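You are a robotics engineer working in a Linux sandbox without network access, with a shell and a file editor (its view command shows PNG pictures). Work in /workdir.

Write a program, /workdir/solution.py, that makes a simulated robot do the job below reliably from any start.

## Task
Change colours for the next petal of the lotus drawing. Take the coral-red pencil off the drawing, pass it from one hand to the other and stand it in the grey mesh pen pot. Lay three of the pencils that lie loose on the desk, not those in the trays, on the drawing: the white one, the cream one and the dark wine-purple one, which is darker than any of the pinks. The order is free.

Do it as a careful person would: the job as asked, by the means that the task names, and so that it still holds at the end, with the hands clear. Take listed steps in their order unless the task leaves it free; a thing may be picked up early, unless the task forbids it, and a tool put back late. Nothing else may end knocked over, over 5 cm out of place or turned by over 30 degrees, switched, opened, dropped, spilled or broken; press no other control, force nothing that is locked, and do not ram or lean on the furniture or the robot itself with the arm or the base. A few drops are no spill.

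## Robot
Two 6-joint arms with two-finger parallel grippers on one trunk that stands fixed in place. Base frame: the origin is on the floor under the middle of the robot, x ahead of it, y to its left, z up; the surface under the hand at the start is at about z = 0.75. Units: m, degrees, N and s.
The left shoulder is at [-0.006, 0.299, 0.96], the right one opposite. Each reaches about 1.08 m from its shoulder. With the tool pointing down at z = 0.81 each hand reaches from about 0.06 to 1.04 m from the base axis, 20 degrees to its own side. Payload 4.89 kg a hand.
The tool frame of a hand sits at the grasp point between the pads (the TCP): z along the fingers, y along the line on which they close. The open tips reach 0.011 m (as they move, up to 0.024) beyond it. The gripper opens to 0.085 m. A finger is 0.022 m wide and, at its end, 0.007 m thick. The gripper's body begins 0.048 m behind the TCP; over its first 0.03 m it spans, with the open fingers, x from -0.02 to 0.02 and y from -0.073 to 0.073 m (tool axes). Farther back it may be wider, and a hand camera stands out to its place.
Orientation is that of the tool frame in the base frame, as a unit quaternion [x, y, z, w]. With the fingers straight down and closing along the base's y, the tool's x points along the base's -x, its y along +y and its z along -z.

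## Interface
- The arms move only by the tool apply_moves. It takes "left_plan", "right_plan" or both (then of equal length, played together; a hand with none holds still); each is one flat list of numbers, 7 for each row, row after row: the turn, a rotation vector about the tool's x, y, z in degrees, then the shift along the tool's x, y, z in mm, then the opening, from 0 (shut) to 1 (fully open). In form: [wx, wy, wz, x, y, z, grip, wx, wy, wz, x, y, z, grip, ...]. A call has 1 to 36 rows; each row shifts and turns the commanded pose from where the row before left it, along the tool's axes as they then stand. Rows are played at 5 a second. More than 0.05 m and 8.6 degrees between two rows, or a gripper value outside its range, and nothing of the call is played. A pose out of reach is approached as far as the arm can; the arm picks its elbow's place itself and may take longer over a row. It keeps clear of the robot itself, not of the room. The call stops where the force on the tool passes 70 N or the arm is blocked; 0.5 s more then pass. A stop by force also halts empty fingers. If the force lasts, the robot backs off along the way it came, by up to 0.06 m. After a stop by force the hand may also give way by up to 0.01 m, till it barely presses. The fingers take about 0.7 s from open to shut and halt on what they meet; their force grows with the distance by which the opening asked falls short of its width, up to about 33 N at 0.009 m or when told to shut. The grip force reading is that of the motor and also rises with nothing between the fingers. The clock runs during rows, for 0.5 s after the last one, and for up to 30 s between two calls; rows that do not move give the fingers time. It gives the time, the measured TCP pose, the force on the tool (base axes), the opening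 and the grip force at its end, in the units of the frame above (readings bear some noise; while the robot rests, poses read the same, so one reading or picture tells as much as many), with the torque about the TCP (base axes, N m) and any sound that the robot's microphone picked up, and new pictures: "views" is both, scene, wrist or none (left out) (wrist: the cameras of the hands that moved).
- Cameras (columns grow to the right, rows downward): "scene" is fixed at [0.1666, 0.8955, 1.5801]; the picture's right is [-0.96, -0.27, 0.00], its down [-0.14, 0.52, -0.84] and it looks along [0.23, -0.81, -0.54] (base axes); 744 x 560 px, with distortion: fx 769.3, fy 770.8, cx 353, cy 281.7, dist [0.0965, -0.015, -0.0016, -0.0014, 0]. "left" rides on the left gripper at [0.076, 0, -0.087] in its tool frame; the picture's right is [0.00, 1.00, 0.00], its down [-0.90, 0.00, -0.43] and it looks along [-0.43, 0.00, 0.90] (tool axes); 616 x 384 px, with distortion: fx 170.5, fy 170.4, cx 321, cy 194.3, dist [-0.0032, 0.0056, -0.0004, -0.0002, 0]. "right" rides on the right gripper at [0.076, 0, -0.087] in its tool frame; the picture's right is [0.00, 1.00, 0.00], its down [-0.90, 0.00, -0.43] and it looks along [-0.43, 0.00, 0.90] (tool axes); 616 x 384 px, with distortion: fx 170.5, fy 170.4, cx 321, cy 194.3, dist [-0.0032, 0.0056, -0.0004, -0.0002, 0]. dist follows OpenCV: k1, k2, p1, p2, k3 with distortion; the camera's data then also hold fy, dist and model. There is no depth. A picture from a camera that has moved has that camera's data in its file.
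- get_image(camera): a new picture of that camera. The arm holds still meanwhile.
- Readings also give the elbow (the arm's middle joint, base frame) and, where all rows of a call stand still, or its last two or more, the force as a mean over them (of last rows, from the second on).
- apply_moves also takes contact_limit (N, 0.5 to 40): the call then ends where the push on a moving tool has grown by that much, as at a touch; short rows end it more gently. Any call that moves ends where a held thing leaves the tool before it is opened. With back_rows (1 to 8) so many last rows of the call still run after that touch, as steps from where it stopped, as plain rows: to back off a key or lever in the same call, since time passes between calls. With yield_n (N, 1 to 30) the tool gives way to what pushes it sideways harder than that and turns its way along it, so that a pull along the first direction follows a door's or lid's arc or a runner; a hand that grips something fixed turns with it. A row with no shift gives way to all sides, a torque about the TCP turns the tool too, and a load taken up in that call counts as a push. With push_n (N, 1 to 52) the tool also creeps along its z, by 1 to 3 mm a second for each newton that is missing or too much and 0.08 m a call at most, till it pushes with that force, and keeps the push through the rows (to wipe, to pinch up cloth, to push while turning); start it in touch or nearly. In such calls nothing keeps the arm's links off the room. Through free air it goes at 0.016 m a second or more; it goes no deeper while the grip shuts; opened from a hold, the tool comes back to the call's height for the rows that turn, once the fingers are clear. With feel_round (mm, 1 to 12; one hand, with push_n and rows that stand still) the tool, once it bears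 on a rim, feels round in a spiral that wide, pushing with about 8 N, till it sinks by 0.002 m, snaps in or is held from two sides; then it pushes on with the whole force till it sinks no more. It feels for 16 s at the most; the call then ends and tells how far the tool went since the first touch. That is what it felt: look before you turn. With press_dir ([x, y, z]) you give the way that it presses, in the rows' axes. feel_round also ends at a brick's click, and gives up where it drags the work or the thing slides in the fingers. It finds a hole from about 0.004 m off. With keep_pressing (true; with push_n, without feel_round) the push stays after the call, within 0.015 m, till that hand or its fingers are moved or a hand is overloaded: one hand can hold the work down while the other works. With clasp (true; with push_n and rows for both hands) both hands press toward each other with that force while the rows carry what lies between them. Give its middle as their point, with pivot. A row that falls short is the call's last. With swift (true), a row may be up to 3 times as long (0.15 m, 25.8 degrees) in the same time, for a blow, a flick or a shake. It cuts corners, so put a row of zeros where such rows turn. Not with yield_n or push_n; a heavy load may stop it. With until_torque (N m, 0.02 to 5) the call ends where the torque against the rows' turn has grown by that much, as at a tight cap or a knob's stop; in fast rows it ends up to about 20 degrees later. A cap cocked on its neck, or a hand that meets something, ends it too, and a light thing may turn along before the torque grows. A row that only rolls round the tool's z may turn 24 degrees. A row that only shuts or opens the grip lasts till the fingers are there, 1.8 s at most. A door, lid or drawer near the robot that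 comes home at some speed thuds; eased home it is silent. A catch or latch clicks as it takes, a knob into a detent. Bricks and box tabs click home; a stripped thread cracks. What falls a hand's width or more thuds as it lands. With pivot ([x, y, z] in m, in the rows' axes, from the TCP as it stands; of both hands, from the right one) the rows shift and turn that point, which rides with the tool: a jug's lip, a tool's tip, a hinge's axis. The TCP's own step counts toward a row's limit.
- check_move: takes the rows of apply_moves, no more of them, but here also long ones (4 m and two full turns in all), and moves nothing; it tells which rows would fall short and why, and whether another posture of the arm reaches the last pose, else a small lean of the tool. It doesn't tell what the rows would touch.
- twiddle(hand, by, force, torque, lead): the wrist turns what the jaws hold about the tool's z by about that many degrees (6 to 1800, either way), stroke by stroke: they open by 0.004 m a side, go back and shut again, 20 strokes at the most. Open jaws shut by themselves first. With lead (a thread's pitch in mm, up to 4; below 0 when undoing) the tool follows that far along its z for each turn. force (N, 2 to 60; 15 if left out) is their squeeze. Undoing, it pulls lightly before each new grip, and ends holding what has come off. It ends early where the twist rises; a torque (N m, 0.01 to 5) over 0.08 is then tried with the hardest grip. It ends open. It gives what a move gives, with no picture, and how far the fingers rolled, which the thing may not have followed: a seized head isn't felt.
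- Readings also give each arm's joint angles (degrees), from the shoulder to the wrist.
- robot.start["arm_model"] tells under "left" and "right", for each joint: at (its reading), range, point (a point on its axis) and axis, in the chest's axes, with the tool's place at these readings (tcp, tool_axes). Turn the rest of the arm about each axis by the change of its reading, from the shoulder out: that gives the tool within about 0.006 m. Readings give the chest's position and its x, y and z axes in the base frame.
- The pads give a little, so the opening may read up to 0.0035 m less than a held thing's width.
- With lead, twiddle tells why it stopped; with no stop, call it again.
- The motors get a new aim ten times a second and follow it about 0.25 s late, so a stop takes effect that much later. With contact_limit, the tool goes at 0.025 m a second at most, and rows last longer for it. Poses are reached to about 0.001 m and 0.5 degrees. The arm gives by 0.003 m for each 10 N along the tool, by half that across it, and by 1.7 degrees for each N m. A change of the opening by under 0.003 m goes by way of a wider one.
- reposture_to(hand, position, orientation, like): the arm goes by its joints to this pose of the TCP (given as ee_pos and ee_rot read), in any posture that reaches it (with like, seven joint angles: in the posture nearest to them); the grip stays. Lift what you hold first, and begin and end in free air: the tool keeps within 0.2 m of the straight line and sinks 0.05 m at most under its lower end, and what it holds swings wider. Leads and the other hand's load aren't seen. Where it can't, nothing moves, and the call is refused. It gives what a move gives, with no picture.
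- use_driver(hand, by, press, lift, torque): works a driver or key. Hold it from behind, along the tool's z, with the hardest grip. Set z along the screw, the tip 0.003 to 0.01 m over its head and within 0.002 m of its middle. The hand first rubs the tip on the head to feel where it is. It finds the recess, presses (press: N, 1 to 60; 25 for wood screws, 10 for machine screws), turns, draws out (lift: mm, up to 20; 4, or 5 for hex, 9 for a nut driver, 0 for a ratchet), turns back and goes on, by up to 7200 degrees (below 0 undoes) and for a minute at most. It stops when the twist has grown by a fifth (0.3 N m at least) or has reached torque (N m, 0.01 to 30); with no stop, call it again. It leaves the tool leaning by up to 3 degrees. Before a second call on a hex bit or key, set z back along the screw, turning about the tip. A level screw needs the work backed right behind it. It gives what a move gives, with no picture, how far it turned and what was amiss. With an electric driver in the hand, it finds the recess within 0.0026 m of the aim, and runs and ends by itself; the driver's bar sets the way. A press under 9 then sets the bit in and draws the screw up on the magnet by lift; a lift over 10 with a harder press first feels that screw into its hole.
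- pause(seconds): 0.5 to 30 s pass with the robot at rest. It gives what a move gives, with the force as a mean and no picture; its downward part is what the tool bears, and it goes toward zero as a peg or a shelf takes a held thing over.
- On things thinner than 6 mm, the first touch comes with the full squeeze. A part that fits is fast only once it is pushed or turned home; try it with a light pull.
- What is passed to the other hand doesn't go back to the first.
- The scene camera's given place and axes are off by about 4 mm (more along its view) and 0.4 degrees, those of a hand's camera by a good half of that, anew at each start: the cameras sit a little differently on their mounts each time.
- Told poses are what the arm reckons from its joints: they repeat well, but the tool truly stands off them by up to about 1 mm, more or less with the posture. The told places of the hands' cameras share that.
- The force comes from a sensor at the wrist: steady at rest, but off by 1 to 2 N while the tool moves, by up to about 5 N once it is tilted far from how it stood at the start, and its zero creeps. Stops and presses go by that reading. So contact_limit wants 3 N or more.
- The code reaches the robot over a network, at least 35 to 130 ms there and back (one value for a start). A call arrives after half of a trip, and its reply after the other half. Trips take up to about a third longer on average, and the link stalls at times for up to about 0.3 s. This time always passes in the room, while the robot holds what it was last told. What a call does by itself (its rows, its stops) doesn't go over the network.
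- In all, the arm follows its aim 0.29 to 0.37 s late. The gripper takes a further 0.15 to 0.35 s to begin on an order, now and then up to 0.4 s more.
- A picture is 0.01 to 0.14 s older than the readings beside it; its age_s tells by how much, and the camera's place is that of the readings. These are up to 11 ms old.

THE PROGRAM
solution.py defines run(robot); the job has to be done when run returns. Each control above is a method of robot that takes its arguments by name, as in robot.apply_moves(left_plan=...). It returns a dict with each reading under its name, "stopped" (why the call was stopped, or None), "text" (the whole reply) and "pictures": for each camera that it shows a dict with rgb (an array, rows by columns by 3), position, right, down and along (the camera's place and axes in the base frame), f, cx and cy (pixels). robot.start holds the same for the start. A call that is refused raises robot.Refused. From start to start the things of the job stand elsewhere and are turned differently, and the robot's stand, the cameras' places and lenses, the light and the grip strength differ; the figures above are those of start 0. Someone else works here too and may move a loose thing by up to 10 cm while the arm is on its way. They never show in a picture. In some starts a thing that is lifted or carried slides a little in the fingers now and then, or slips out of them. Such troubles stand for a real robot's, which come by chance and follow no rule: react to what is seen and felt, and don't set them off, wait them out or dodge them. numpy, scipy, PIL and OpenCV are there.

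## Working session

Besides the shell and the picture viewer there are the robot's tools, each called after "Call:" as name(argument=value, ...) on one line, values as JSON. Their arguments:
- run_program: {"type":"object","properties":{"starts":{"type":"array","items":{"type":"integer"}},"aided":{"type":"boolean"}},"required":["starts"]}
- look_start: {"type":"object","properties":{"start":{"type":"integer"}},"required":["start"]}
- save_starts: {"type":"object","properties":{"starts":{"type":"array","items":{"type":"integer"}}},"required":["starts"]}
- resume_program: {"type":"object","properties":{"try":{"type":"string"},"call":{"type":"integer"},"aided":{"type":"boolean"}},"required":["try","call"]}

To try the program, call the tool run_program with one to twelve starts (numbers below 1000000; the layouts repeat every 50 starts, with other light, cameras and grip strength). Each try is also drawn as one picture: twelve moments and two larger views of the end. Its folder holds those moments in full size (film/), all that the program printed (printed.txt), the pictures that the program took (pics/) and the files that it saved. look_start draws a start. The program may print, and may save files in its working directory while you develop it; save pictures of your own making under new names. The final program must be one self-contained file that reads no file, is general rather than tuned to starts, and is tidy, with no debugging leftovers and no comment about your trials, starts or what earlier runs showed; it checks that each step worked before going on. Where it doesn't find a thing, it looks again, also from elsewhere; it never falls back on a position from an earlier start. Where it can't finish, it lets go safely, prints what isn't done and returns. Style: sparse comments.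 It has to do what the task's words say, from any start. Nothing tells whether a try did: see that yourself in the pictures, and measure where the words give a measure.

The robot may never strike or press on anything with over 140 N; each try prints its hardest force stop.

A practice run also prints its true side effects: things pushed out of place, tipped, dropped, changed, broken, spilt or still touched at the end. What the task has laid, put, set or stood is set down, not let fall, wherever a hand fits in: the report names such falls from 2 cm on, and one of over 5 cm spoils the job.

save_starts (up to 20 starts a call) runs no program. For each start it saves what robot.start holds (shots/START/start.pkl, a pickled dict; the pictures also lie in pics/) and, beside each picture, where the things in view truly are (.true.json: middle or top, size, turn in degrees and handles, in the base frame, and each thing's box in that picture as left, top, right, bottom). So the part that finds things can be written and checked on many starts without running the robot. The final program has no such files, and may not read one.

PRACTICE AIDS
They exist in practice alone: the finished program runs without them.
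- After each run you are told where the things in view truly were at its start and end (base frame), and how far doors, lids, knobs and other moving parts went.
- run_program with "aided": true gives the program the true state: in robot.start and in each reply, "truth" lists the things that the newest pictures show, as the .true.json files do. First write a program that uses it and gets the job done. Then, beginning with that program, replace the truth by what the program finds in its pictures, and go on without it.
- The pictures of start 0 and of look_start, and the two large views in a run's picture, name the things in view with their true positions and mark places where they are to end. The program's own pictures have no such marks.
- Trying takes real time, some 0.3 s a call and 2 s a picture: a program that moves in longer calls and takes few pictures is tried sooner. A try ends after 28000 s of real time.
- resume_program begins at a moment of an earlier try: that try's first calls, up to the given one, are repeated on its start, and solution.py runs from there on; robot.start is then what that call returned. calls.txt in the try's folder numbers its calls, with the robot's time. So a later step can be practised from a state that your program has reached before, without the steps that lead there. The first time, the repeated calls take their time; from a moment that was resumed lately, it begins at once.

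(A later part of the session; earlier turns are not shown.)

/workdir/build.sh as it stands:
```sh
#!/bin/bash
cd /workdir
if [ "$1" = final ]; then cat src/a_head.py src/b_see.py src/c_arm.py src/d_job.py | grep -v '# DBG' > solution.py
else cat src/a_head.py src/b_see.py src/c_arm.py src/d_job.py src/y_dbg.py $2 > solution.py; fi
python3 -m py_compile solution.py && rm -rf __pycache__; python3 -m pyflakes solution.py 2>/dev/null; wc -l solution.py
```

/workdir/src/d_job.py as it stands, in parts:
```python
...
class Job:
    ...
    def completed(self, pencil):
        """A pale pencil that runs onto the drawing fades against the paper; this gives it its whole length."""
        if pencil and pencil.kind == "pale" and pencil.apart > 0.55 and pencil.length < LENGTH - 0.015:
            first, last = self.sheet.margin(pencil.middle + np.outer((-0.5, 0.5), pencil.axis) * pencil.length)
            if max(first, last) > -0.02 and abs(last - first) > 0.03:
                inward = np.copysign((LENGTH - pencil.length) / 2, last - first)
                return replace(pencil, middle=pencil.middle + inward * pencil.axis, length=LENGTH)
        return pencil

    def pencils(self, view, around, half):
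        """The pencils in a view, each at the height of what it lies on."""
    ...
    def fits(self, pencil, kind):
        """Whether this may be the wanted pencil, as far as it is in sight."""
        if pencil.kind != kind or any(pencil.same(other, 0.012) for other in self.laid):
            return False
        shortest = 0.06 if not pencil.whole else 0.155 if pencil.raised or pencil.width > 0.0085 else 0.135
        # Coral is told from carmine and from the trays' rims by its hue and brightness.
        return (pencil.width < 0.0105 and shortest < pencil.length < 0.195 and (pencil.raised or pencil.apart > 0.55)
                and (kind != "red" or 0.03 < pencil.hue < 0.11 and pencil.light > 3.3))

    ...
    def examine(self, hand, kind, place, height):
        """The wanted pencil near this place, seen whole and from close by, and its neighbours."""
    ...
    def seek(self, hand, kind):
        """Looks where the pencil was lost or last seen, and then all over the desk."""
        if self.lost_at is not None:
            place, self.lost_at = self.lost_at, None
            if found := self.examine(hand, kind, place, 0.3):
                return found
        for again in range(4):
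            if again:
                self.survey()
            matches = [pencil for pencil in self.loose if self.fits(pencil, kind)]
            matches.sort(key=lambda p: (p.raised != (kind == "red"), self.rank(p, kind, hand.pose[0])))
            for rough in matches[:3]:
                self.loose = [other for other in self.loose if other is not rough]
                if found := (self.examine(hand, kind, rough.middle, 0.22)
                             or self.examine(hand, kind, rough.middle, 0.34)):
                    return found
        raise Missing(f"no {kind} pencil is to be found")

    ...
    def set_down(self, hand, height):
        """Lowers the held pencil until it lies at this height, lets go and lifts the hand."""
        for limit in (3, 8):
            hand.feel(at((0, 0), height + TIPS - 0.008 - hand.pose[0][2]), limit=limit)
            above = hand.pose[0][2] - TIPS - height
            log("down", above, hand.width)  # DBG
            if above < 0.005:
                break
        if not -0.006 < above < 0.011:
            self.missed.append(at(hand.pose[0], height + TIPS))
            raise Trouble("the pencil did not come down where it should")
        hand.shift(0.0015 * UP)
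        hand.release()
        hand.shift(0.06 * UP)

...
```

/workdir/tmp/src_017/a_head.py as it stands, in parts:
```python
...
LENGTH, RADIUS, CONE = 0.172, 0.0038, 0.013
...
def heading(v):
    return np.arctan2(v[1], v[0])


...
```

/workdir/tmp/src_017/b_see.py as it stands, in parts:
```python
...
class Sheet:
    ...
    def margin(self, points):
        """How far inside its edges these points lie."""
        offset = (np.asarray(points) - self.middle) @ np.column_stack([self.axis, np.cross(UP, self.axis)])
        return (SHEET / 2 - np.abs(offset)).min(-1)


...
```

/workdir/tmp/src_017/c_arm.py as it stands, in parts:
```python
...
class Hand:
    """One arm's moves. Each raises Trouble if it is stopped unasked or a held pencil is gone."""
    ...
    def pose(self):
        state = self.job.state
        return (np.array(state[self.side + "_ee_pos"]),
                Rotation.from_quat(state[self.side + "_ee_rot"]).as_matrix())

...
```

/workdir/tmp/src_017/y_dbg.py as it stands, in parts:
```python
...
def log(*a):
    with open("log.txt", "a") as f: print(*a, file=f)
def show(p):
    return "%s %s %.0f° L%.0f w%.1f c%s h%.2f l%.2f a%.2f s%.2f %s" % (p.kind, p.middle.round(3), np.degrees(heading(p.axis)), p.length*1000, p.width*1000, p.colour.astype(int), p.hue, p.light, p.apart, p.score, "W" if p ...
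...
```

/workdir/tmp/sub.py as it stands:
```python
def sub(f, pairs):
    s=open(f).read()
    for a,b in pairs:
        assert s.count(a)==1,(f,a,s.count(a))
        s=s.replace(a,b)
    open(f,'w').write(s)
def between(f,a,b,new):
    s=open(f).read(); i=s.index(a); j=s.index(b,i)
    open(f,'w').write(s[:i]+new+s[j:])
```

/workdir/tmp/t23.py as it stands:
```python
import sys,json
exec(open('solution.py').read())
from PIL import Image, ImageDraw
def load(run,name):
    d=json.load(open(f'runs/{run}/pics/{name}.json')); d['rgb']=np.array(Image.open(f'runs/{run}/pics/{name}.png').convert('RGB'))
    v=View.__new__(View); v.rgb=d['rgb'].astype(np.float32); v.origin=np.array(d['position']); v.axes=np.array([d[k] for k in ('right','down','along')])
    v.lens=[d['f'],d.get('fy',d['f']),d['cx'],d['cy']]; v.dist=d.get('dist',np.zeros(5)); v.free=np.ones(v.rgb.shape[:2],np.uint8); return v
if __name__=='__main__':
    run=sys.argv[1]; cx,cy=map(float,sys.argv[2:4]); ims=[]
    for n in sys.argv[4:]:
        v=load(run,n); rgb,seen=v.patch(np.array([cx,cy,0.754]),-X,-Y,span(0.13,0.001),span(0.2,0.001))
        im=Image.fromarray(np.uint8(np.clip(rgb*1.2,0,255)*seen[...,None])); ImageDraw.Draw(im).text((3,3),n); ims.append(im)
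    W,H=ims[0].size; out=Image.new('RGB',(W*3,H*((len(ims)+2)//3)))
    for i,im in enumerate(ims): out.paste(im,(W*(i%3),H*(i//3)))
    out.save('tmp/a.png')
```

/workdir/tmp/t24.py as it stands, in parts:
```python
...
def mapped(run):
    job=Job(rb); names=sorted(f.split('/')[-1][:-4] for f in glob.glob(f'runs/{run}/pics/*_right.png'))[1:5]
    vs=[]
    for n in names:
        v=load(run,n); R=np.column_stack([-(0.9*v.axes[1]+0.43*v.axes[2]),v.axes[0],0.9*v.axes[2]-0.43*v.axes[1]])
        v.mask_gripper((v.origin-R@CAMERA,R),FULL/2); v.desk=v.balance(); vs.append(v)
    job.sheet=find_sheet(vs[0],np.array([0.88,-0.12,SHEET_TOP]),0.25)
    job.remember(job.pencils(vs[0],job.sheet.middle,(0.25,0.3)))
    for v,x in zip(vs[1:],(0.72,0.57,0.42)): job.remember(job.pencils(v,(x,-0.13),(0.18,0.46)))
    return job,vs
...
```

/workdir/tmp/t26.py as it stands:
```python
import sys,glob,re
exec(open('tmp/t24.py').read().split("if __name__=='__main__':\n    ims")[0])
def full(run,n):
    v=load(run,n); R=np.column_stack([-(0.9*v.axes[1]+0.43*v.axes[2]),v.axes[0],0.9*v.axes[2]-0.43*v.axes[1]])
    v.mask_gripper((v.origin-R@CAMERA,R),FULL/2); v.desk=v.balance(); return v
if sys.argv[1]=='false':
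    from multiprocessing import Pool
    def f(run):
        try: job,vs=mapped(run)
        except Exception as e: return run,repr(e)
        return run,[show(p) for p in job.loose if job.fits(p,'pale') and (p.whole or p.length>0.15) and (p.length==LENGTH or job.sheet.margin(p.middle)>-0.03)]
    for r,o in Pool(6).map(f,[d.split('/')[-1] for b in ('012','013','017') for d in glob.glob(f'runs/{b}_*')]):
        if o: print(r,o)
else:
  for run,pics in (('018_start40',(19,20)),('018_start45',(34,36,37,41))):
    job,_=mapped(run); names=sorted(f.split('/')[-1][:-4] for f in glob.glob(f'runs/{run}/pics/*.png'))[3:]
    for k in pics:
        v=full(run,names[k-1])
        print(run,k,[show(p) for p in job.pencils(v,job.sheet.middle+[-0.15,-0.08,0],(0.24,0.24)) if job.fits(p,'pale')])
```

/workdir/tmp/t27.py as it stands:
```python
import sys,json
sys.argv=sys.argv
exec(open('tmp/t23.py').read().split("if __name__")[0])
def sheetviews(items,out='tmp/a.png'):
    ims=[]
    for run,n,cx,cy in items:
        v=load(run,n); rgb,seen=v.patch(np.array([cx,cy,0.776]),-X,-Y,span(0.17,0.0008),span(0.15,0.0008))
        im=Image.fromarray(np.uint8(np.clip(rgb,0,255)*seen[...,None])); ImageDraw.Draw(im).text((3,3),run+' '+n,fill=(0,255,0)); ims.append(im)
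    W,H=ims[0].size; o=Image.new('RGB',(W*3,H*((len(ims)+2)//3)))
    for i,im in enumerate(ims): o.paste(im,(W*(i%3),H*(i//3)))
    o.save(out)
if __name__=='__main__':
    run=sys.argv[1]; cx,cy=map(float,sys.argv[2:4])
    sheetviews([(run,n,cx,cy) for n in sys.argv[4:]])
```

```bash
cd /workdir && cat tmp/t24.py | head -40; cat > tmp/t30.py <<'EOF'
import sys,glob,re
exec(open('tmp/t26.py').read().split("if sys.argv[1]")[0].replace("import sys,glob,re",""))
from multiprocessing import Pool
def f(run):
    out=[]
    try:
        job,vs=mapped(run)
        names=sorted(x.split('/')[-1][:-4] for x in glob.glob(f'runs/{run}/pics/*_right.png'))[1:7]
        for n in names:
            v=full(run,n)
            for p in job.pencils(v,job.sheet.middle,(0.2,0.2)):
                if p.raised and p.kind in('pale','wine') and p.length>0.09: out.append((n,show(p)))
                if p.raised and p.kind=='red' and p.length<0.155 and p.whole: out.append((n,show(p)))
    except Exception as e: return run,[repr(e)]
    return run,out
for r,o in Pool(6).map(f,[d.split('/')[-1] for b in ('010','012','013','017') for d in sorted(glob.glob(f'runs/{b}_*'))]):
    for x in o: print(r,x)
EOF
time python3 tmp/t30.py
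```

```text
import sys,glob,pickle
sys.argv=sys.argv[:1]+sys.argv[1:]
src=open('tmp/t23.py').read().split("if __name__")[0]; exec(src)
class Rb: pass
rb=Rb(); rb.start=pickle.load(open('shots/21/start.pkl','rb'))
def mapped(run):
    job=Job(rb); names=sorted(f.split('/')[-1][:-4] for f in glob.glob(f'runs/{run}/pics/*_right.png'))[1:5]
    vs=[]
    for n in names:
        v=load(run,n); R=np.column_stack([-(0.9*v.axes[1]+0.43*v.axes[2]),v.axes[0],0.9*v.axes[2]-0.43*v.axes[1]])
        v.mask_gripper((v.origin-R@CAMERA,R),FULL/2); v.desk=v.balance(); vs.append(v)
    job.sheet=find_sheet(vs[0],np.array([0.88,-0.12,SHEET_TOP]),0.25)
    job.remember(job.pencils(vs[0],job.sheet.middle,(0.25,0.3)))
    for v,x in zip(vs[1:],(0.72,0.57,0.42)): job.remember(job.pencils(v,(x,-0.13),(0.18,0.46)))
    return job,vs
if __name__=='__main__':
    ims=[]
    for run in sys.argv[1:]:
        job,vs=mapped(run); pickle.dump((job.sheet.__dict__,[p.__dict__ for p in job.loose]),open(f'tmp/map_{run}.pkl','wb'))
        c=np.array([0.68,-0.15,0.754]); S=0.002
        rgb,seen=vs[2].patch(c,-X,-Y,span(0.36,S),span(0.42,S))
        im=Image.fromarray(np.uint8(np.clip(rgb*1.2,0,255)*seen[...,None])); d=ImageDraw.Draw(im); d.text((3,3),run)
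        px=lambda p:(im.size[0]/2-(p[1]-c[1])/S,im.size[1]/2-(p[0]-c[0])/S)
        for p in job.loose: d.line([px(p.middle+s*p.axis*p.length/2) for s in (-1,1)],fill=(0,255,255))
        if hasattr(job,'lane'):
            for s in ((0.45,-0.35),(0.45,0.1)):
                a,b=job.lane(np.array([*s,0.8]),job.sheet.middle); d.line([px(s),px(a),px(b)],fill=(255,255,0))
        ims.append(im)
    W,H=ims[0].size; out=Image.new('RGB',(W*3,H*((len(ims)+2)//3)))
    for i,im in enumerate(ims): out.paste(im,(W*(i%3),H*(i//3)))
    out.save('tmp/a.png')
010_start10 ('010_right', 'pale [ 0.959 -0.156  0.776] 10° L118 w8.5 c[231 212 175] h-1.90 l5.51 a0.00 s0.61 W')
010_start10 ('012_right', 'pale [ 0.959 -0.156  0.776] -170° L117 w7.5 c[236 214 180] h-1.65 l5.40 a0.00 s0.62 W')
010_start10 ('015_right', 'red [ 0.88  -0.207  0.776] 77° L144 w10.0 c[185  77  84] h0.06 l4.22 a0.11 s0.82 W')
010_start10 ('020_right', 'pale [ 0.953 -0.159  0.776] 9° L130 w7.0 c[187 179 137] h-5.55 l6.01 a0.00 s0.70 W')
010_start12 ('010_right', 'pale [ 0.959 -0.202  0.776] 10° L118 w9.5 c[213 195 161] h-1.85 l5.32 a0.00 s0.59 W')
010_start12 ('012_right', 'pale [ 0.956 -0.201  0.776] -170° L117 w9.5 c[224 200 165] h-1.42 l5.38 a0.00 s0.60 W')
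010_start12 ('015_right', 'red [ 0.883 -0.227  0.776] 76° L98 w9.5 c[174  78  81] h0.02 l4.06 a0.00 s0.86 W')
010_start12 ('020_right', 'pale [ 0.956 -0.207  0.776] 10° L117 w7.5 c[163 148 116] h-2.01 l6.67 a0.00 s0.74 W')
010_start12 ('022_right', 'red [ 0.883 -0.242  0.776] 78° L105 w7.5 c[195  62  71] h0.07 l4.93 a0.05 s0.88 W')
010_start21 ('010_right', 'pale [ 1.011 -0.11   0.776] 10° L118 w9.5 c[234 216 179] h-2.02 l5.05 a0.00 s0.60 W')
010_start21 ('012_right', 'pale [ 1.007 -0.109  0.776] 10° L114 w7.5 c[238 217 179] h-1.70 l5.04 a0.00 s0.58 W')
010_start21 ('020_right', 'pale [ 1.003 -0.113  0.776] 10° L129 w7.0 c[200 188 147] h-3.46 l6.01 a0.00 s0.70 W')
010_start7 ('010_right', 'pale [ 0.955 -0.21   0.776] 10° L120 w8.5 c[215 201 164] h-2.67 l5.31 a0.00 s0.66 W')
010_start7 ('012_right', 'pale [ 0.958 -0.207  0.776] -170° L120 w9.5 c[219 201 167] h-1.95 l5.41 a0.00 s0.61 W')
010_start7 ('020_right', 'pale [ 0.952 -0.209  0.776] 9° L130 w7.0 c[189 180 137] h-4.60 l5.89 a0.00 s0.71 W')
012_start15 ('007_right', 'pale [ 0.96  -0.161  0.776] 10° L120 w9.0 c[226 208 170] h-2.06 l5.34 a0.00 s0.64 W')
012_start15 ('010_right', 'pale [ 0.958 -0.159  0.776] 10° L117 w9.0 c[224 204 168] h-1.79 l5.44 a0.00 s0.62 W')
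012_start15 ('017_right', 'pale [ 0.953 -0.163  0.776] 10° L132 w7.5 c[163 154 119] h-4.00 l6.62 a0.00 s0.72 W')
012_start15 ('020_right', 'red [ 0.883 -0.204  0.776] -98° L126 w8.5 c[188 114 121] h0.09 l5.12 a0.34 s0.79 W')
012_start18 ('007_right', 'pale [ 0.909 -0.108  0.776] 10° L122 w8.5 c[214 196 161] h-1.97 l5.62 a0.00 s0.65 W')
012_start18 ('017_right', 'pale [ 0.911 -0.109  0.776] 10° L122 w7.5 c[204 187 148] h-2.33 l6.21 a0.00 s0.70 W')
012_start18 ('020_right', 'red [ 0.827 -0.156  0.776] -98° L138 w6.5 c[236 153 159] h0.08 l4.98 a0.34 s0.75 W')
012_start19 ('020_right', 'pale [ 1.003 -0.212  0.776] 10° L129 w7.5 c[214 199 155] h-3.02 l5.73 a0.00 s0.69 W')
012_start20 ('019_right', 'pale [ 0.955 -0.209  0.776] 10° L130 w7.0 c[182 170 136] h-2.94 l6.06 a0.00 s0.71 W')
012_start22 ('017_right', 'pale [ 1.011 -0.159  0.776] 10° L123 w8.0 c[196 180 145] h-2.14 l6.03 a0.00 s0.69 W')
012_start23 ('020_right', 'pale [ 1.008 -0.159  0.776] 10° L120 w7.5 c[192 175 139] h-2.06 l6.10 a0.00 s0.70 W')
012_start23 ('022_right', 'pale [ 0.939 -0.198  0.776] 67° L96 w14.0 c[216 187 182] h-0.17 l4.71 a0.16 s0.64 W')
012_start25 ('010_right', 'pale [ 0.96  -0.208  0.776] 10° L117 w8.0 c[247 232 192] h-2.64 l5.09 a0.00 s0.58 W')
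012_start25 ('012_right', 'pale [ 0.957 -0.208  0.776] 10° L116 w8.5 c[241 220 183] h-1.71 l5.14 a0.00 s0.61 W')
012_start25 ('020_right', 'pale [ 0.953 -0.214  0.776] 10° L129 w7.0 c[179 171 128] h-4.87 l6.21 a0.00 s0.72 W')
012_start26 ('007_right', 'pale [ 0.912 -0.159  0.776] 10° L120 w7.5 c[228 208 172] h-1.75 l5.73 a0.00 s0.67 W')
012_start26 ('010_right', 'pale [ 0.909 -0.159  0.776] 10° L117 w9.0 c[240 219 180] h-1.78 l5.51 a0.00 s0.63 W')
012_start26 ('017_right', 'pale [ 0.905 -0.162  0.776] 10° L126 w7.0 c[177 167 129] h-3.88 l6.36 a0.00 s0.73 W')
012_start27 ('010_right', 'pale [ 0.959 -0.208  0.776] 9° L119 w8.0 c[207 192 159] h-2.14 l5.19 a0.00 s0.59 W')
012_start27 ('012_right', 'pale [ 0.958 -0.208  0.776] 9° L117 w8.5 c[215 196 162] h-1.79 l5.48 a0.00 s0.62 W')
012_start27 ('020_right', 'pale [ 0.952 -0.211  0.776] 9° L132 w6.5 c[160 152 116] h-4.20 l6.24 a0.00 s0.72 W')
012_start28 ('025_right', 'pale [ 1.011 -0.159  0.776] 9° L120 w7.5 c[182 166 132] h-2.04 l6.15 a0.00 s0.69 W')
012_start28 ('027_right', 'red [ 0.933 -0.193  0.776] -97° L112 w13.0 c[224 137 143] h0.07 l5.18 a0.30 s0.84 W')
012_start29 ('010_right', 'pale [ 1.011 -0.207  0.776] 10° L120 w8.5 c[233 213 181] h-1.61 l5.14 a0.00 s0.58 W')
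012_start29 ('012_right', 'pale [ 1.013 -0.208  0.776] -171° L117 w9.5 c[230 207 174] h-1.37 l5.05 a0.00 s0.59 W')
012_start29 ('015_right', 'red [ 0.938 -0.248  0.776] 76° L123 w10.0 c[212  91  99] h0.06 l3.78 a0.01 s0.81 W')
012_start29 ('020_right', 'pale [ 1.005 -0.209  0.776] 9° L134 w7.0 c[174 162 125] h-3.25 l5.97 a0.00 s0.69 W')
012_start30 ('020_right', 'pale [ 1.01  -0.16   0.776] 10° L120 w8.0 c[202 183 147] h-1.90 l5.96 a0.00 s0.71 W')
012_start30 ('022_right', 'red [ 0.932 -0.202  0.776] 82° L128 w9.0 c[231 144 152] h0.09 l5.05 a0.32 s0.80 W')
013_start151 ('010_right', 'pale [ 0.908 -0.157  0.776] 9° L120 w8.0 c[203 185 152] h-1.90 l5.99 a0.00 s0.68 W')
013_start151 ('012_right', 'pale [ 0.908 -0.157  0.776] 10° L118 w8.5 c[238 222 181] h-2.54 l5.76 a0.00 s0.65 W')
013_start151 ('015_right', 'pale [ 0.907 -0.158  0.776] -171° L116 w7.5 c[232 211 179] h-1.54 l5.70 a0.00 s0.59 W')
013_start151 ('020_right', 'pale [ 0.904 -0.159  0.776] 9° L129 w7.0 c[194 180 138] h-3.11 l6.08 a0.00 s0.70 W')
013_start204 ('010_right', 'red [ 0.936 -0.194  0.776] 76° L105 w8.5 c[225 112 119] h0.06 l4.34 a0.00 s0.86 W')
013_start204 ('017_right', 'pale [ 1.009 -0.162  0.776] 10° L120 w8.0 c[205 188 152] h-2.12 l5.94 a0.00 s0.70 W')
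013_start204 ('020_right', 'red [ 0.933 -0.201  0.776] 82° L124 w13.5 c[220 134 142] h0.09 l4.95 a0.33 s0.81 W')
013_start257 ('010_right', 'pale [ 0.96  -0.209  0.776] -171° L120 w9.0 c[235 215 180] h-1.66 l5.17 a0.00 s0.58 W')
013_start257 ('012_right', 'pale [ 0.959 -0.208  0.776] -170° L117 w9.0 c[231 207 174] h-1.42 l5.31 a0.00 s0.58 W')
013_start257 ('020_right', 'pale [ 0.959 -0.21   0.776] 9° L120 w7.0 c[174 159 126] h-2.20 l6.33 a0.00 s0.73 W')
013_start257 ('022_right', 'pale [ 0.89  -0.25   0.776] 67° L126 w13.5 c[196 176 168] h-0.39 l4.85 a0.23 s0.59 W')
013_start31 ('015_right', 'pale [1.008 0.004 0.776] 176° L172 w5.5 c[121 132 125] h-6.65 l2.66 a0.57 s0.68 part')
013_start31 ('020_right', 'pale [ 0.953 -0.161  0.776] 9° L129 w7.5 c[185 174 135] h-3.67 l6.21 a0.00 s0.71 W')
013_start310 ('010_right', 'pale [ 0.957 -0.161  0.776] 9° L120 w8.5 c[239 225 189] h-2.52 l5.09 a0.00 s0.58 W')
013_start310 ('012_right', 'pale [ 0.957 -0.16   0.776] 9° L117 w7.5 c[235 221 185] h-2.54 l5.21 a0.00 s0.57 W')
013_start310 ('020_right', 'pale [ 0.953 -0.162  0.776] 9° L129 w7.0 c[193 183 139] h-4.16 l6.15 a0.00 s0.70 W')
013_start32 ('007_right', 'pale [ 0.959 -0.156  0.776] 10° L120 w8.0 c[239 222 185] h-2.26 l5.24 a0.00 s0.58 W')
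013_start32 ('010_right', 'pale [ 0.956 -0.155  0.776] 10° L117 w9.5 c[249 230 193] h-1.94 l5.15 a0.00 s0.57 W')
013_start32 ('017_right', 'pale [ 0.953 -0.159  0.776] 10° L129 w7.0 c[193 183 140] h-4.17 l5.96 a0.00 s0.71 W')
013_start32 ('020_right', 'red [ 0.878 -0.206  0.776] -98° L132 w5.5 c[223 135 142] h0.07 l4.88 a0.35 s0.78 W')
013_start33 ('010_right', 'pale [ 1.005 -0.16   0.776] 10° L117 w8.0 c[248 233 195] h-2.69 l4.91 a0.00 s0.57 W')
013_start33 ('012_right', 'pale [ 1.004 -0.16   0.776] -170° L116 w9.5 c[238 219 185] h-1.77 l5.14 a0.00 s0.59 W')
013_start33 ('020_right', 'pale [ 0.999 -0.163  0.776] 9° L130 w7.0 c[184 171 133] h-3.14 l6.19 a0.00 s0.71 W')
013_start34 ('007_right', 'pale [ 0.908 -0.16   0.776] 10° L122 w8.0 c[210 192 158] h-1.87 l5.88 a0.00 s0.65 W')
013_start34 ('010_right', 'pale [ 0.907 -0.159  0.776] 9° L120 w8.5 c[233 214 175] h-2.12 l5.62 a0.00 s0.63 W')
013_start34 ('012_right', 'pale [0.956 0.002 0.776] 176° L177 w5.5 c[98 80 75] h-0.26 l2.39 a0.37 s0.56 W')
013_start34 ('012_right', 'pale [ 0.907 -0.159  0.776] -171° L115 w10.0 c[224 205 174] h-1.71 l5.42 a0.00 s0.55 W')
013_start34 ('017_right', 'pale [ 0.902 -0.161  0.776] 9° L134 w7.5 c[159 151 115] h-4.41 l6.47 a0.00 s0.70 W')
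013_start363 ('020_right', 'pale [ 1.003 -0.21   0.776] 9° L132 w7.5 c[188 175 139] h-2.73 l5.95 a0.00 s0.67 W')
013_start416 ('010_right', 'pale [ 0.91  -0.208  0.776] 10° L122 w8.0 c[223 206 172] h-2.04 l5.29 a0.00 s0.64 W')
013_start416 ('012_right', 'pale [ 0.91  -0.209  0.776] 9° L120 w9.0 c[212 192 158] h-1.73 l5.69 a0.00 s0.61 W')
013_start416 ('020_right', 'pale [ 0.904 -0.21   0.776] 9° L134 w7.0 c[176 165 128] h-3.50 l6.15 a0.00 s0.72 W')
013_start471 ('020_right', 'pale [ 1.01  -0.109  0.776] 9° L118 w8.0 c[208 188 152] h-1.75 l6.43 a0.00 s0.69 W')
013_start524 ('010_right', 'pale [ 0.957 -0.109  0.776] -171° L122 w9.5 c[225 205 172] h-1.69 l5.24 a0.00 s0.60 W')
013_start524 ('012_right', 'pale [ 0.959 -0.107  0.776] -171° L120 w9.0 c[232 211 177] h-1.60 l5.18 a0.00 s0.59 W')
013_start524 ('020_right', 'pale [ 0.956 -0.109  0.776] 9° L122 w7.5 c[202 184 146] h-2.12 l6.02 a0.00 s0.70 W')
017_start35 ('010_right', 'pale [ 0.959 -0.16   0.776] 10° L120 w8.5 c[250 231 190] h-2.09 l5.44 a0.00 s0.57 W')
017_start35 ('012_right', 'pale [ 0.959 -0.158  0.776] 10° L118 w8.5 c[249 230 190] h-2.09 l5.49 a0.00 s0.57 W')
017_start35 ('015_right', 'pale [0.997 0.005 0.776] 176° L172 w4.0 c[127 139 133] h-5.85 l2.68 a0.61 s0.77 W')
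017_start35 ('020_right', 'pale [ 0.954 -0.161  0.776] 10° L134 w7.0 c[205 192 146] h-3.58 l6.15 a0.00 s0.70 W')
017_start35 ('022_right', 'red [ 0.885 -0.221  0.776] 69° L148 w9.5 c[197 133 131] h-0.03 l4.66 a0.39 s0.65 W')
017_start36 ('012_right', 'red [ 0.939 -0.187  0.776] 76° L108 w9.0 c[228  99 107] h0.06 l4.29 a0.00 s0.87 W')
017_start36 ('020_right', 'pale [ 1.006 -0.158  0.776] 10° L132 w7.5 c[198 187 146] h-3.51 l5.97 a0.00 s0.69 W')
017_start37 ('010_right', 'pale [ 0.957 -0.109  0.776] 9° L120 w8.0 c[233 218 181] h-2.49 l5.01 a0.00 s0.59 W')
017_start37 ('012_right', 'pale [ 0.956 -0.109  0.776] -171° L118 w8.0 c[221 204 169] h-2.10 l5.00 a0.00 s0.57 W')
017_start37 ('017_right', 'red [ 0.875 -0.181  0.776] 72° L146 w10.5 c[206 118 123] h0.06 l3.91 a0.37 s0.62 W')
017_start37 ('020_right', 'pale [ 0.95  -0.111  0.776] 9° L130 w7.5 c[208 196 154] h-3.34 l5.84 a0.00 s0.68 W')
017_start38 ('007_right', 'pale [ 0.959 -0.211  0.776] 10° L122 w9.0 c[215 199 166] h-2.07 l5.27 a0.00 s0.59 W')
017_start38 ('010_right', 'pale [ 0.96  -0.209  0.776] -170° L120 w9.5 c[227 204 172] h-1.44 l5.51 a0.00 s0.59 W')
017_start38 ('017_right', 'pale [ 0.954 -0.211  0.776] 10° L132 w7.5 c[189 177 139] h-3.09 l5.97 a0.00 s0.70 W')
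017_start39 ('010_right', 'pale [ 0.959 -0.106  0.776] 9° L118 w8.0 c[234 219 182] h-2.46 l5.18 a0.00 s0.62 W')
017_start39 ('012_right', 'pale [ 0.956 -0.106  0.776] 10° L117 w8.5 c[233 216 177] h-2.27 l5.12 a0.00 s0.61 W')
017_start39 ('020_right', 'pale [ 0.951 -0.109  0.776] 10° L129 w7.5 c[199 187 146] h-3.52 l5.92 a0.00 s0.70 W')
017_start39 ('022_right', 'red [ 0.871 -0.167  0.776] -97° L143 w10.5 c[209 134 137] h0.05 l4.94 a0.37 s0.66 W')
017_start40 ('010_right', 'pale [ 0.91  -0.157  0.776] 10° L120 w8.0 c[237 220 180] h-2.34 l5.72 a0.00 s0.66 W')
017_start40 ('012_right', 'pale [ 0.907 -0.157  0.776] 10° L117 w8.5 c[246 235 191] h-3.81 l5.31 a0.00 s0.57 W')
017_start40 ('020_right', 'pale [ 0.908 -0.159  0.776] 10° L120 w7.5 c[221 203 159] h-2.54 l6.00 a0.00 s0.71 W')
017_start40 ('022_right', 'red [ 0.829 -0.203  0.776] -97° L123 w8.0 c[220 142 150] h0.11 l5.01 a0.33 s0.80 W')
017_start41 ('012_right', 'pale [1.022 0.008 0.776] -4° L172 w5.0 c[ 98 110 106] h-4.07 l2.31 a0.70 s0.75 W')
017_start41 ('020_right', 'pale [ 1.001 -0.16   0.776] 10° L132 w7.5 c[185 172 135] h-2.89 l5.99 a0.00 s0.70 W')
017_start42 ('010_right', 'red [ 0.989 -0.044  0.776] -5° L130 w9.5 c[95 62 65] h0.07 l2.11 a0.45 s0.57 W')
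017_start42 ('010_right', 'pale [ 0.957 -0.208  0.776] 9° L120 w8.0 c[240 222 180] h-2.35 l5.27 a0.00 s0.64 W')
017_start42 ('012_right', 'pale [ 0.959 -0.207  0.776] 10° L118 w9.0 c[228 204 169] h-1.50 l5.46 a0.00 s0.65 W')
017_start42 ('020_right', 'pale [ 0.957 -0.207  0.776] 9° L123 w7.5 c[179 166 128] h-2.97 l6.19 a0.00 s0.74 W')
017_start43 ('010_right', 'pale [ 0.957 -0.106  0.776] 10° L120 w8.5 c[233 215 179] h-2.10 l5.16 a0.00 s0.61 W')
017_start43 ('017_right', 'red [ 0.874 -0.179  0.776] 72° L138 w10.5 c[229 121 129] h0.07 l3.92 a0.42 s0.62 W')
017_start43 ('020_right', 'pale [ 0.949 -0.108  0.776] 10° L130 w7.0 c[219 209 164] h-4.33 l5.66 a0.00 s0.69 W')
017_start43 ('022_right', 'red [ 0.881 -0.162  0.776] 71° L146 w10.0 c[239 137 139] h0.02 l4.48 a0.39 s0.79 W')
017_start44 ('007_right', 'pale [ 0.961 -0.112  0.776] 9° L118 w9.0 c[242 223 187] h-1.88 l4.91 a0.00 s0.56 W')
017_start44 ('017_right', 'pale [ 0.959 -0.113  0.776] 10° L117 w8.0 c[231 213 170] h-2.34 l5.90 a0.00 s0.68 W')
017_start44 ('020_right', 'red [ 0.884 -0.147  0.776] 82° L117 w12.5 c[241 155 162] h0.08 l5.10 a0.35 s0.83 W')
017_start45 ('007_right', 'pale [ 0.957 -0.157  0.776] 10° L120 w8.5 c[240 227 189] h-3.03 l5.32 a0.00 s0.57 W')
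017_start45 ('010_right', 'pale [ 0.954 -0.155  0.776] 10° L116 w8.5 c[240 220 183] h-1.85 l5.37 a0.00 s0.57 W')
017_start45 ('017_right', 'pale [ 0.95  -0.159  0.776] 10° L130 w7.0 c[190 179 139] h-3.59 l6.03 a0.00 s0.70 W')
017_start46 ('010_right', 'pale [ 0.962 -0.209  0.776] 10° L120 w8.0 c[205 188 152] h-2.14 l5.53 a0.00 s0.67 W')
017_start46 ('012_right', 'pale [ 0.962 -0.209  0.776] -170° L120 w9.0 c[209 186 154] h-1.47 l5.70 a0.00 s0.63 W')
017_start46 ('015_right', 'pale [ 0.964 -0.209  0.776] -170° L117 w9.5 c[208 192 166] h-1.55 l5.31 a0.00 s0.56 W')
017_start46 ('020_right', 'pale [ 0.955 -0.211  0.776] 10° L134 w7.0 c[160 150 113] h-3.66 l6.35 a0.00 s0.73 W')
real	1m55.112s
user	3m6.903s
sys	0m40.212s
```

```bash
cd /workdir && python3 - <<'EOF'
import glob,re,collections
c=collections.Counter(); odd=[]
L=[]
for f in sorted(glob.glob('runs/0*/log.txt')):
    for l in open(f):
        if l.startswith('down'):
            v=float(l.split()[1]); c[round(v*1000)]+=1
            if v>0.003 or v<-0.003: odd.append((f[5:-8],round(v,4)))
        m=re.match(r'laid 0 (\w+) .*L(\d+) w([\d.]+) c\[ *(\d+) +(\d+) +(\d+)\] h(\S+) l(\S+) a(\S+) s(\S+)',l)
        if m and m.group(1)!='wine' and int(m.group(6))>0.9*int(m.group(5)): L.append((int(m.group(2)),m.group(1),float(m.group(3)),float(m.group(10))))
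print(sorted(c.items())); print(odd)
import numpy as np
print(len(L),np.percentile([x[0] for x in L],[0,5,25,50,75,100]),collections.Counter(x[1] for x in L),np.percentile([x[2] for x in L],[0,5,25,50,75,95,100]),np.percentile([x[3] for x in L],[0,5,25,50,75,100]))
EOF
```

```text
[(0, 31), (1, 142), (2, 36), (3, 5), (4, 1), (5, 1), (6, 1), (7, 1), (8, 4), (9, 3)]
[('010_start7', 0.0077), ('010_start7', 0.0074), ('011_start9', 0.0034), ('011_start9', 0.0036), ('019_start40', 0.0089), ('019_start40', 0.0087), ('019_start40', 0.0088), ('019_start40', 0.006), ('019_start42', 0.0083), ('019_start42', 0.0082), ('019_start45', 0.008), ('019_start45', 0.005)]
119 [100.  155.8 162.  165.  168.  176. ] Counter({'pale': 115, 'other': 4}) [ 4.   4.5  5.   5.5  5.5  6.5 13.5] [0.41 0.68 0.72 0.74 0.76 0.84]
```

```bash
cd /workdir && grep -nE "INJECT|TROUBLE|down|touch|laid|aim" runs/010_start7/log.txt | cut -c1-150 | head -40; grep -nE "INJECT|TROUBLE|down" runs/011_start9/log.txt | cut -c1-150; python3 tmp/t27.py 019_start42 0.896 -0.172 100_right 102_right 116_right 124_right 126_right 267_right
```

```text
27:aim red [ 0.877 -0.267  0.776] 75° L173 w8.0 c[209  58  69] h0.07 l4.92 a0.26 s0.86 W [ 0.8759 -0.2675  0.7964] 0.022
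29:touch [0.0003 0.0008 0.0004]
33:INJECT ['stand', 1, 1.0]
34:TROUBLE 66.8 the pencil slipped out of the left hand
52:aim red [0.38  0.333 0.754] 91° L174 w6.5 c[241  77  88] h0.07 l3.88 a1.00 s0.86 W [0.379  0.388  0.7744] 0.022
54:touch [-0.0003 -0.0001 -0.0001]
72:aim pale [ 0.43  -0.456  0.754] 113° L178 w7.5 c[176 169 167] h-0.34 l3.78 a1.00 s0.91 W [ 0.4258 -0.4557  0.7744] 0.022
74:touch [ 0.     -0.0004 -0.0005]
75:INJECT ['lay', 1, 0.92]
76:TROUBLE 144.6 the pencil slipped out of the right hand
87:aim pale [ 0.504 -0.041  0.754] 85° L171 w7.0 c[259 247 221] h-2.32 l3.71 a1.00 s0.90 W [ 0.5032 -0.0424  0.7744] 0.022
89:touch [-0.0001  0.     -0.0006]
93:down 0.000500000000000056 0.0076
95:laid 0 pale [ 0.861 -0.18   0.776] 11° L165 w5.5 c[137 125 104] h-1.75 l3.87 a0.00 s0.80 W
207:aim wine [ 0.42  -0.007  0.754] -126° L178 w6.5 c[122  35  67] h0.37 l2.41 a1.00 s0.80 W [ 0.4177 -0.0103  0.7744] 0.022
209:touch [-0.0005  0.0003 -0.0007]
213:down 0.00770000000000004 0.0076
215:down 0.007399999999999962 0.0076
217:laid 0 wine [ 0.875 -0.222  0.776] -172° L184 w8.0 c[86 20 44] h0.36 l2.45 a0.05 s0.89 W
222:laid 0 pale [ 0.863 -0.18   0.776] 11° L162 w5.5 c[142 127 105] h-1.48 l3.98 a0.00 s0.79 W
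224:laid 0 wine [ 0.874 -0.223  0.776] -172° L182 w8.0 c[88 19 45] h0.37 l2.39 a0.00 s0.90 W
312:laid 0 pale [ 0.861 -0.18   0.776] 11° L165 w5.5 c[146 134 110] h-1.98 l3.92 a0.00 s0.79 W
314:laid 0 wine [ 0.875 -0.223  0.776] -172° L183 w8.0 c[79 17 40] h0.37 l2.45 a0.00 s0.90 W
35:INJECT ['hand_over', 1, 0.3]
36:TROUBLE 43.9 the pencil slipped out of the right hand
76:INJECT ['lay', 1, 0.97]
77:TROUBLE 132.1 the pencil slipped out of the right hand
94:down 0.0033999999999999586 0.0075
107:down 0.0026000000000000467 0.0075
118:INJECT ['lay', 3, 0.8]
119:TROUBLE 210.1 the pencil slipped out of the right hand
140:down 0.0036000000000000476 0.0075
```

View /workdir/tmp/a.png

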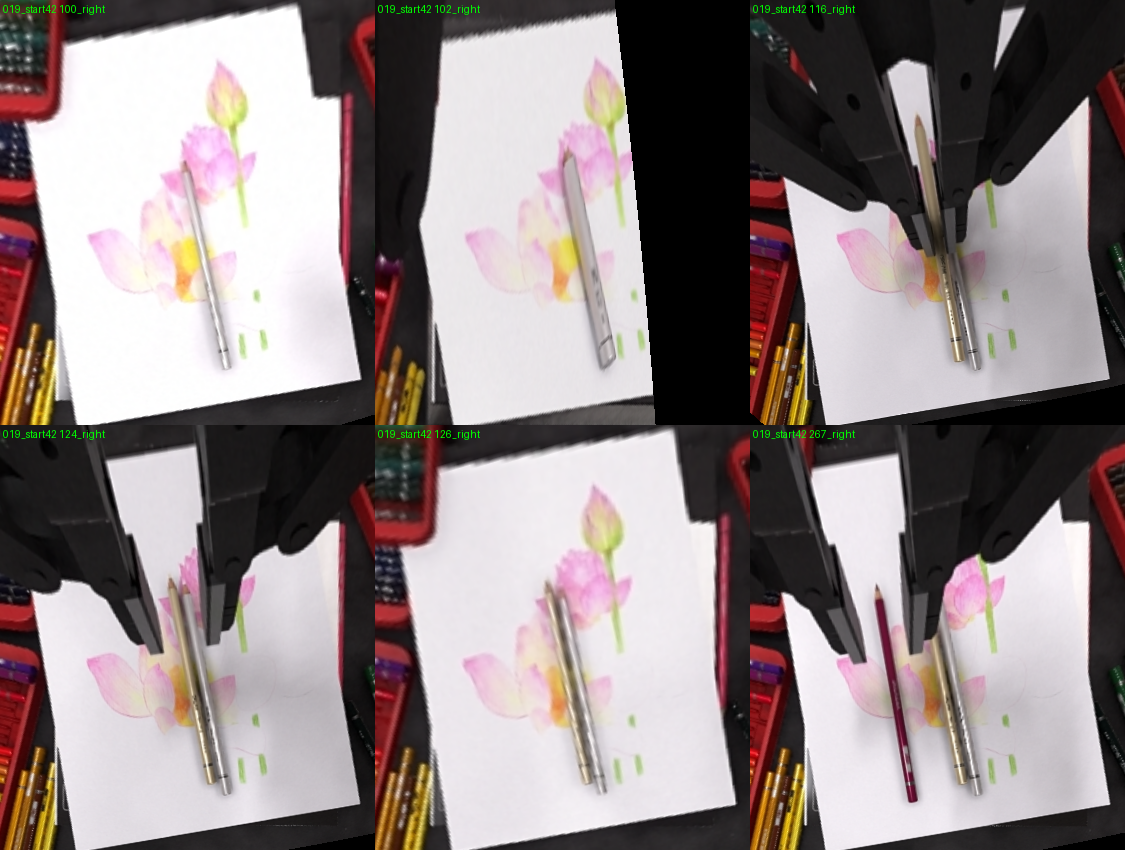

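```bash
cd /workdir && cp -r src tmp/src_019 && cat > tmp/e1.py <<'EOF'
from sub import sub
sub('src/d_job.py',[
('''        shortest = 0.06 if not pencil.whole else 0.155 if pencil.raised or pencil.width > 0.0085 else 0.135
''','''        shortest = 0.155 if pencil.width > 0.0085 else 0.135
        if not pencil.whole:
            shortest = 0.06
        elif pencil.raised:
            # Ends fade against the paper, but a short yellowish line there is the lotus's stem.
            shortest = 0.15 if pencil.colour[2] < 0.9 * pencil.colour[1] else 0.12
'''),
('''        if pencil and pencil.kind == "pale" and pencil.apart > 0.55 and pencil.length < LENGTH - 0.015:
''','''        if pencil and pencil.kind == "pale" and pencil.light > 2.9 and pencil.apart > 0.55 and pencil.length < 0.157:
'''),
('''            if found := self.examine(hand, kind, place, 0.3):
''','''            if found := self.examine(hand, kind, place, 0.3) or self.examine(hand, kind, place, 0.2):
'''),
('''            if above < 0.005:
                break
        if not -0.006 < above < 0.011:
''','''            if above < 0.0045:
                break
        if not -0.006 < above < 0.0045:
'''),
])
EOF
PYTHONPATH=tmp python3 tmp/e1.py; cat > tmp/fault4.py <<'EOF'


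# injected drops: pale pencils only, over the drawing
_carry, _play = Job.carry, Hand.play
def carry(self, hand, goal):
    if not hasattr(self, "rng"):
        self.rng, self.dropped = np.random.default_rng(int(1e4 * np.abs(self.robot.start["right_ee_pos"]).sum())), set()
    key = (self.passed, len(self.laid))
    self.trigger = None if key in self.dropped or not self.passed or len(self.laid) > 1 else self.rng.uniform(-0.03, 0.08)
    self.dropped.add(key)
    try:
        _carry(self, hand, goal)
    finally:
        self.trigger = None
def play(self, rows, **o):
    job = self.job
    t = getattr(job, "trigger", None)
    if t is None or not self.holding:
        return _play(self, rows, **o)
    p, R = self.pose
    for k, r in enumerate(rows):
        p, R = p + R @ np.array(r[3:6]) / 1000, R @ Rotation.from_rotvec(r[:3], degrees=True).as_matrix()
        if job.sheet.margin(p) > t:
            break
    else:
        return _play(self, rows, **o)
    job.trigger = None
    k = max(k - 1, 0)
    cut = [list(r) for r in rows[:k]] + [[*r[:6], 0.2] for r in (rows[k:k + 2] + [[0] * 7] * 5)[:5]]
    job.state = job.robot.apply_moves(**{self.side + "_plan": [float(v) for r in cut[:36] for v in r]})
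    log("INJECT", job.state["clock"], self.pose[0] - [*job.sheet.middle[:2], 0], round(np.degrees(heading(-self.pose[1][:, 0]))))
    return _play(self, [[0] * 7] * 4)
Job.carry, Hand.play = carry, play
EOF
./build.sh dev tmp/fault4.py
```

```text
1184 solution.py
```

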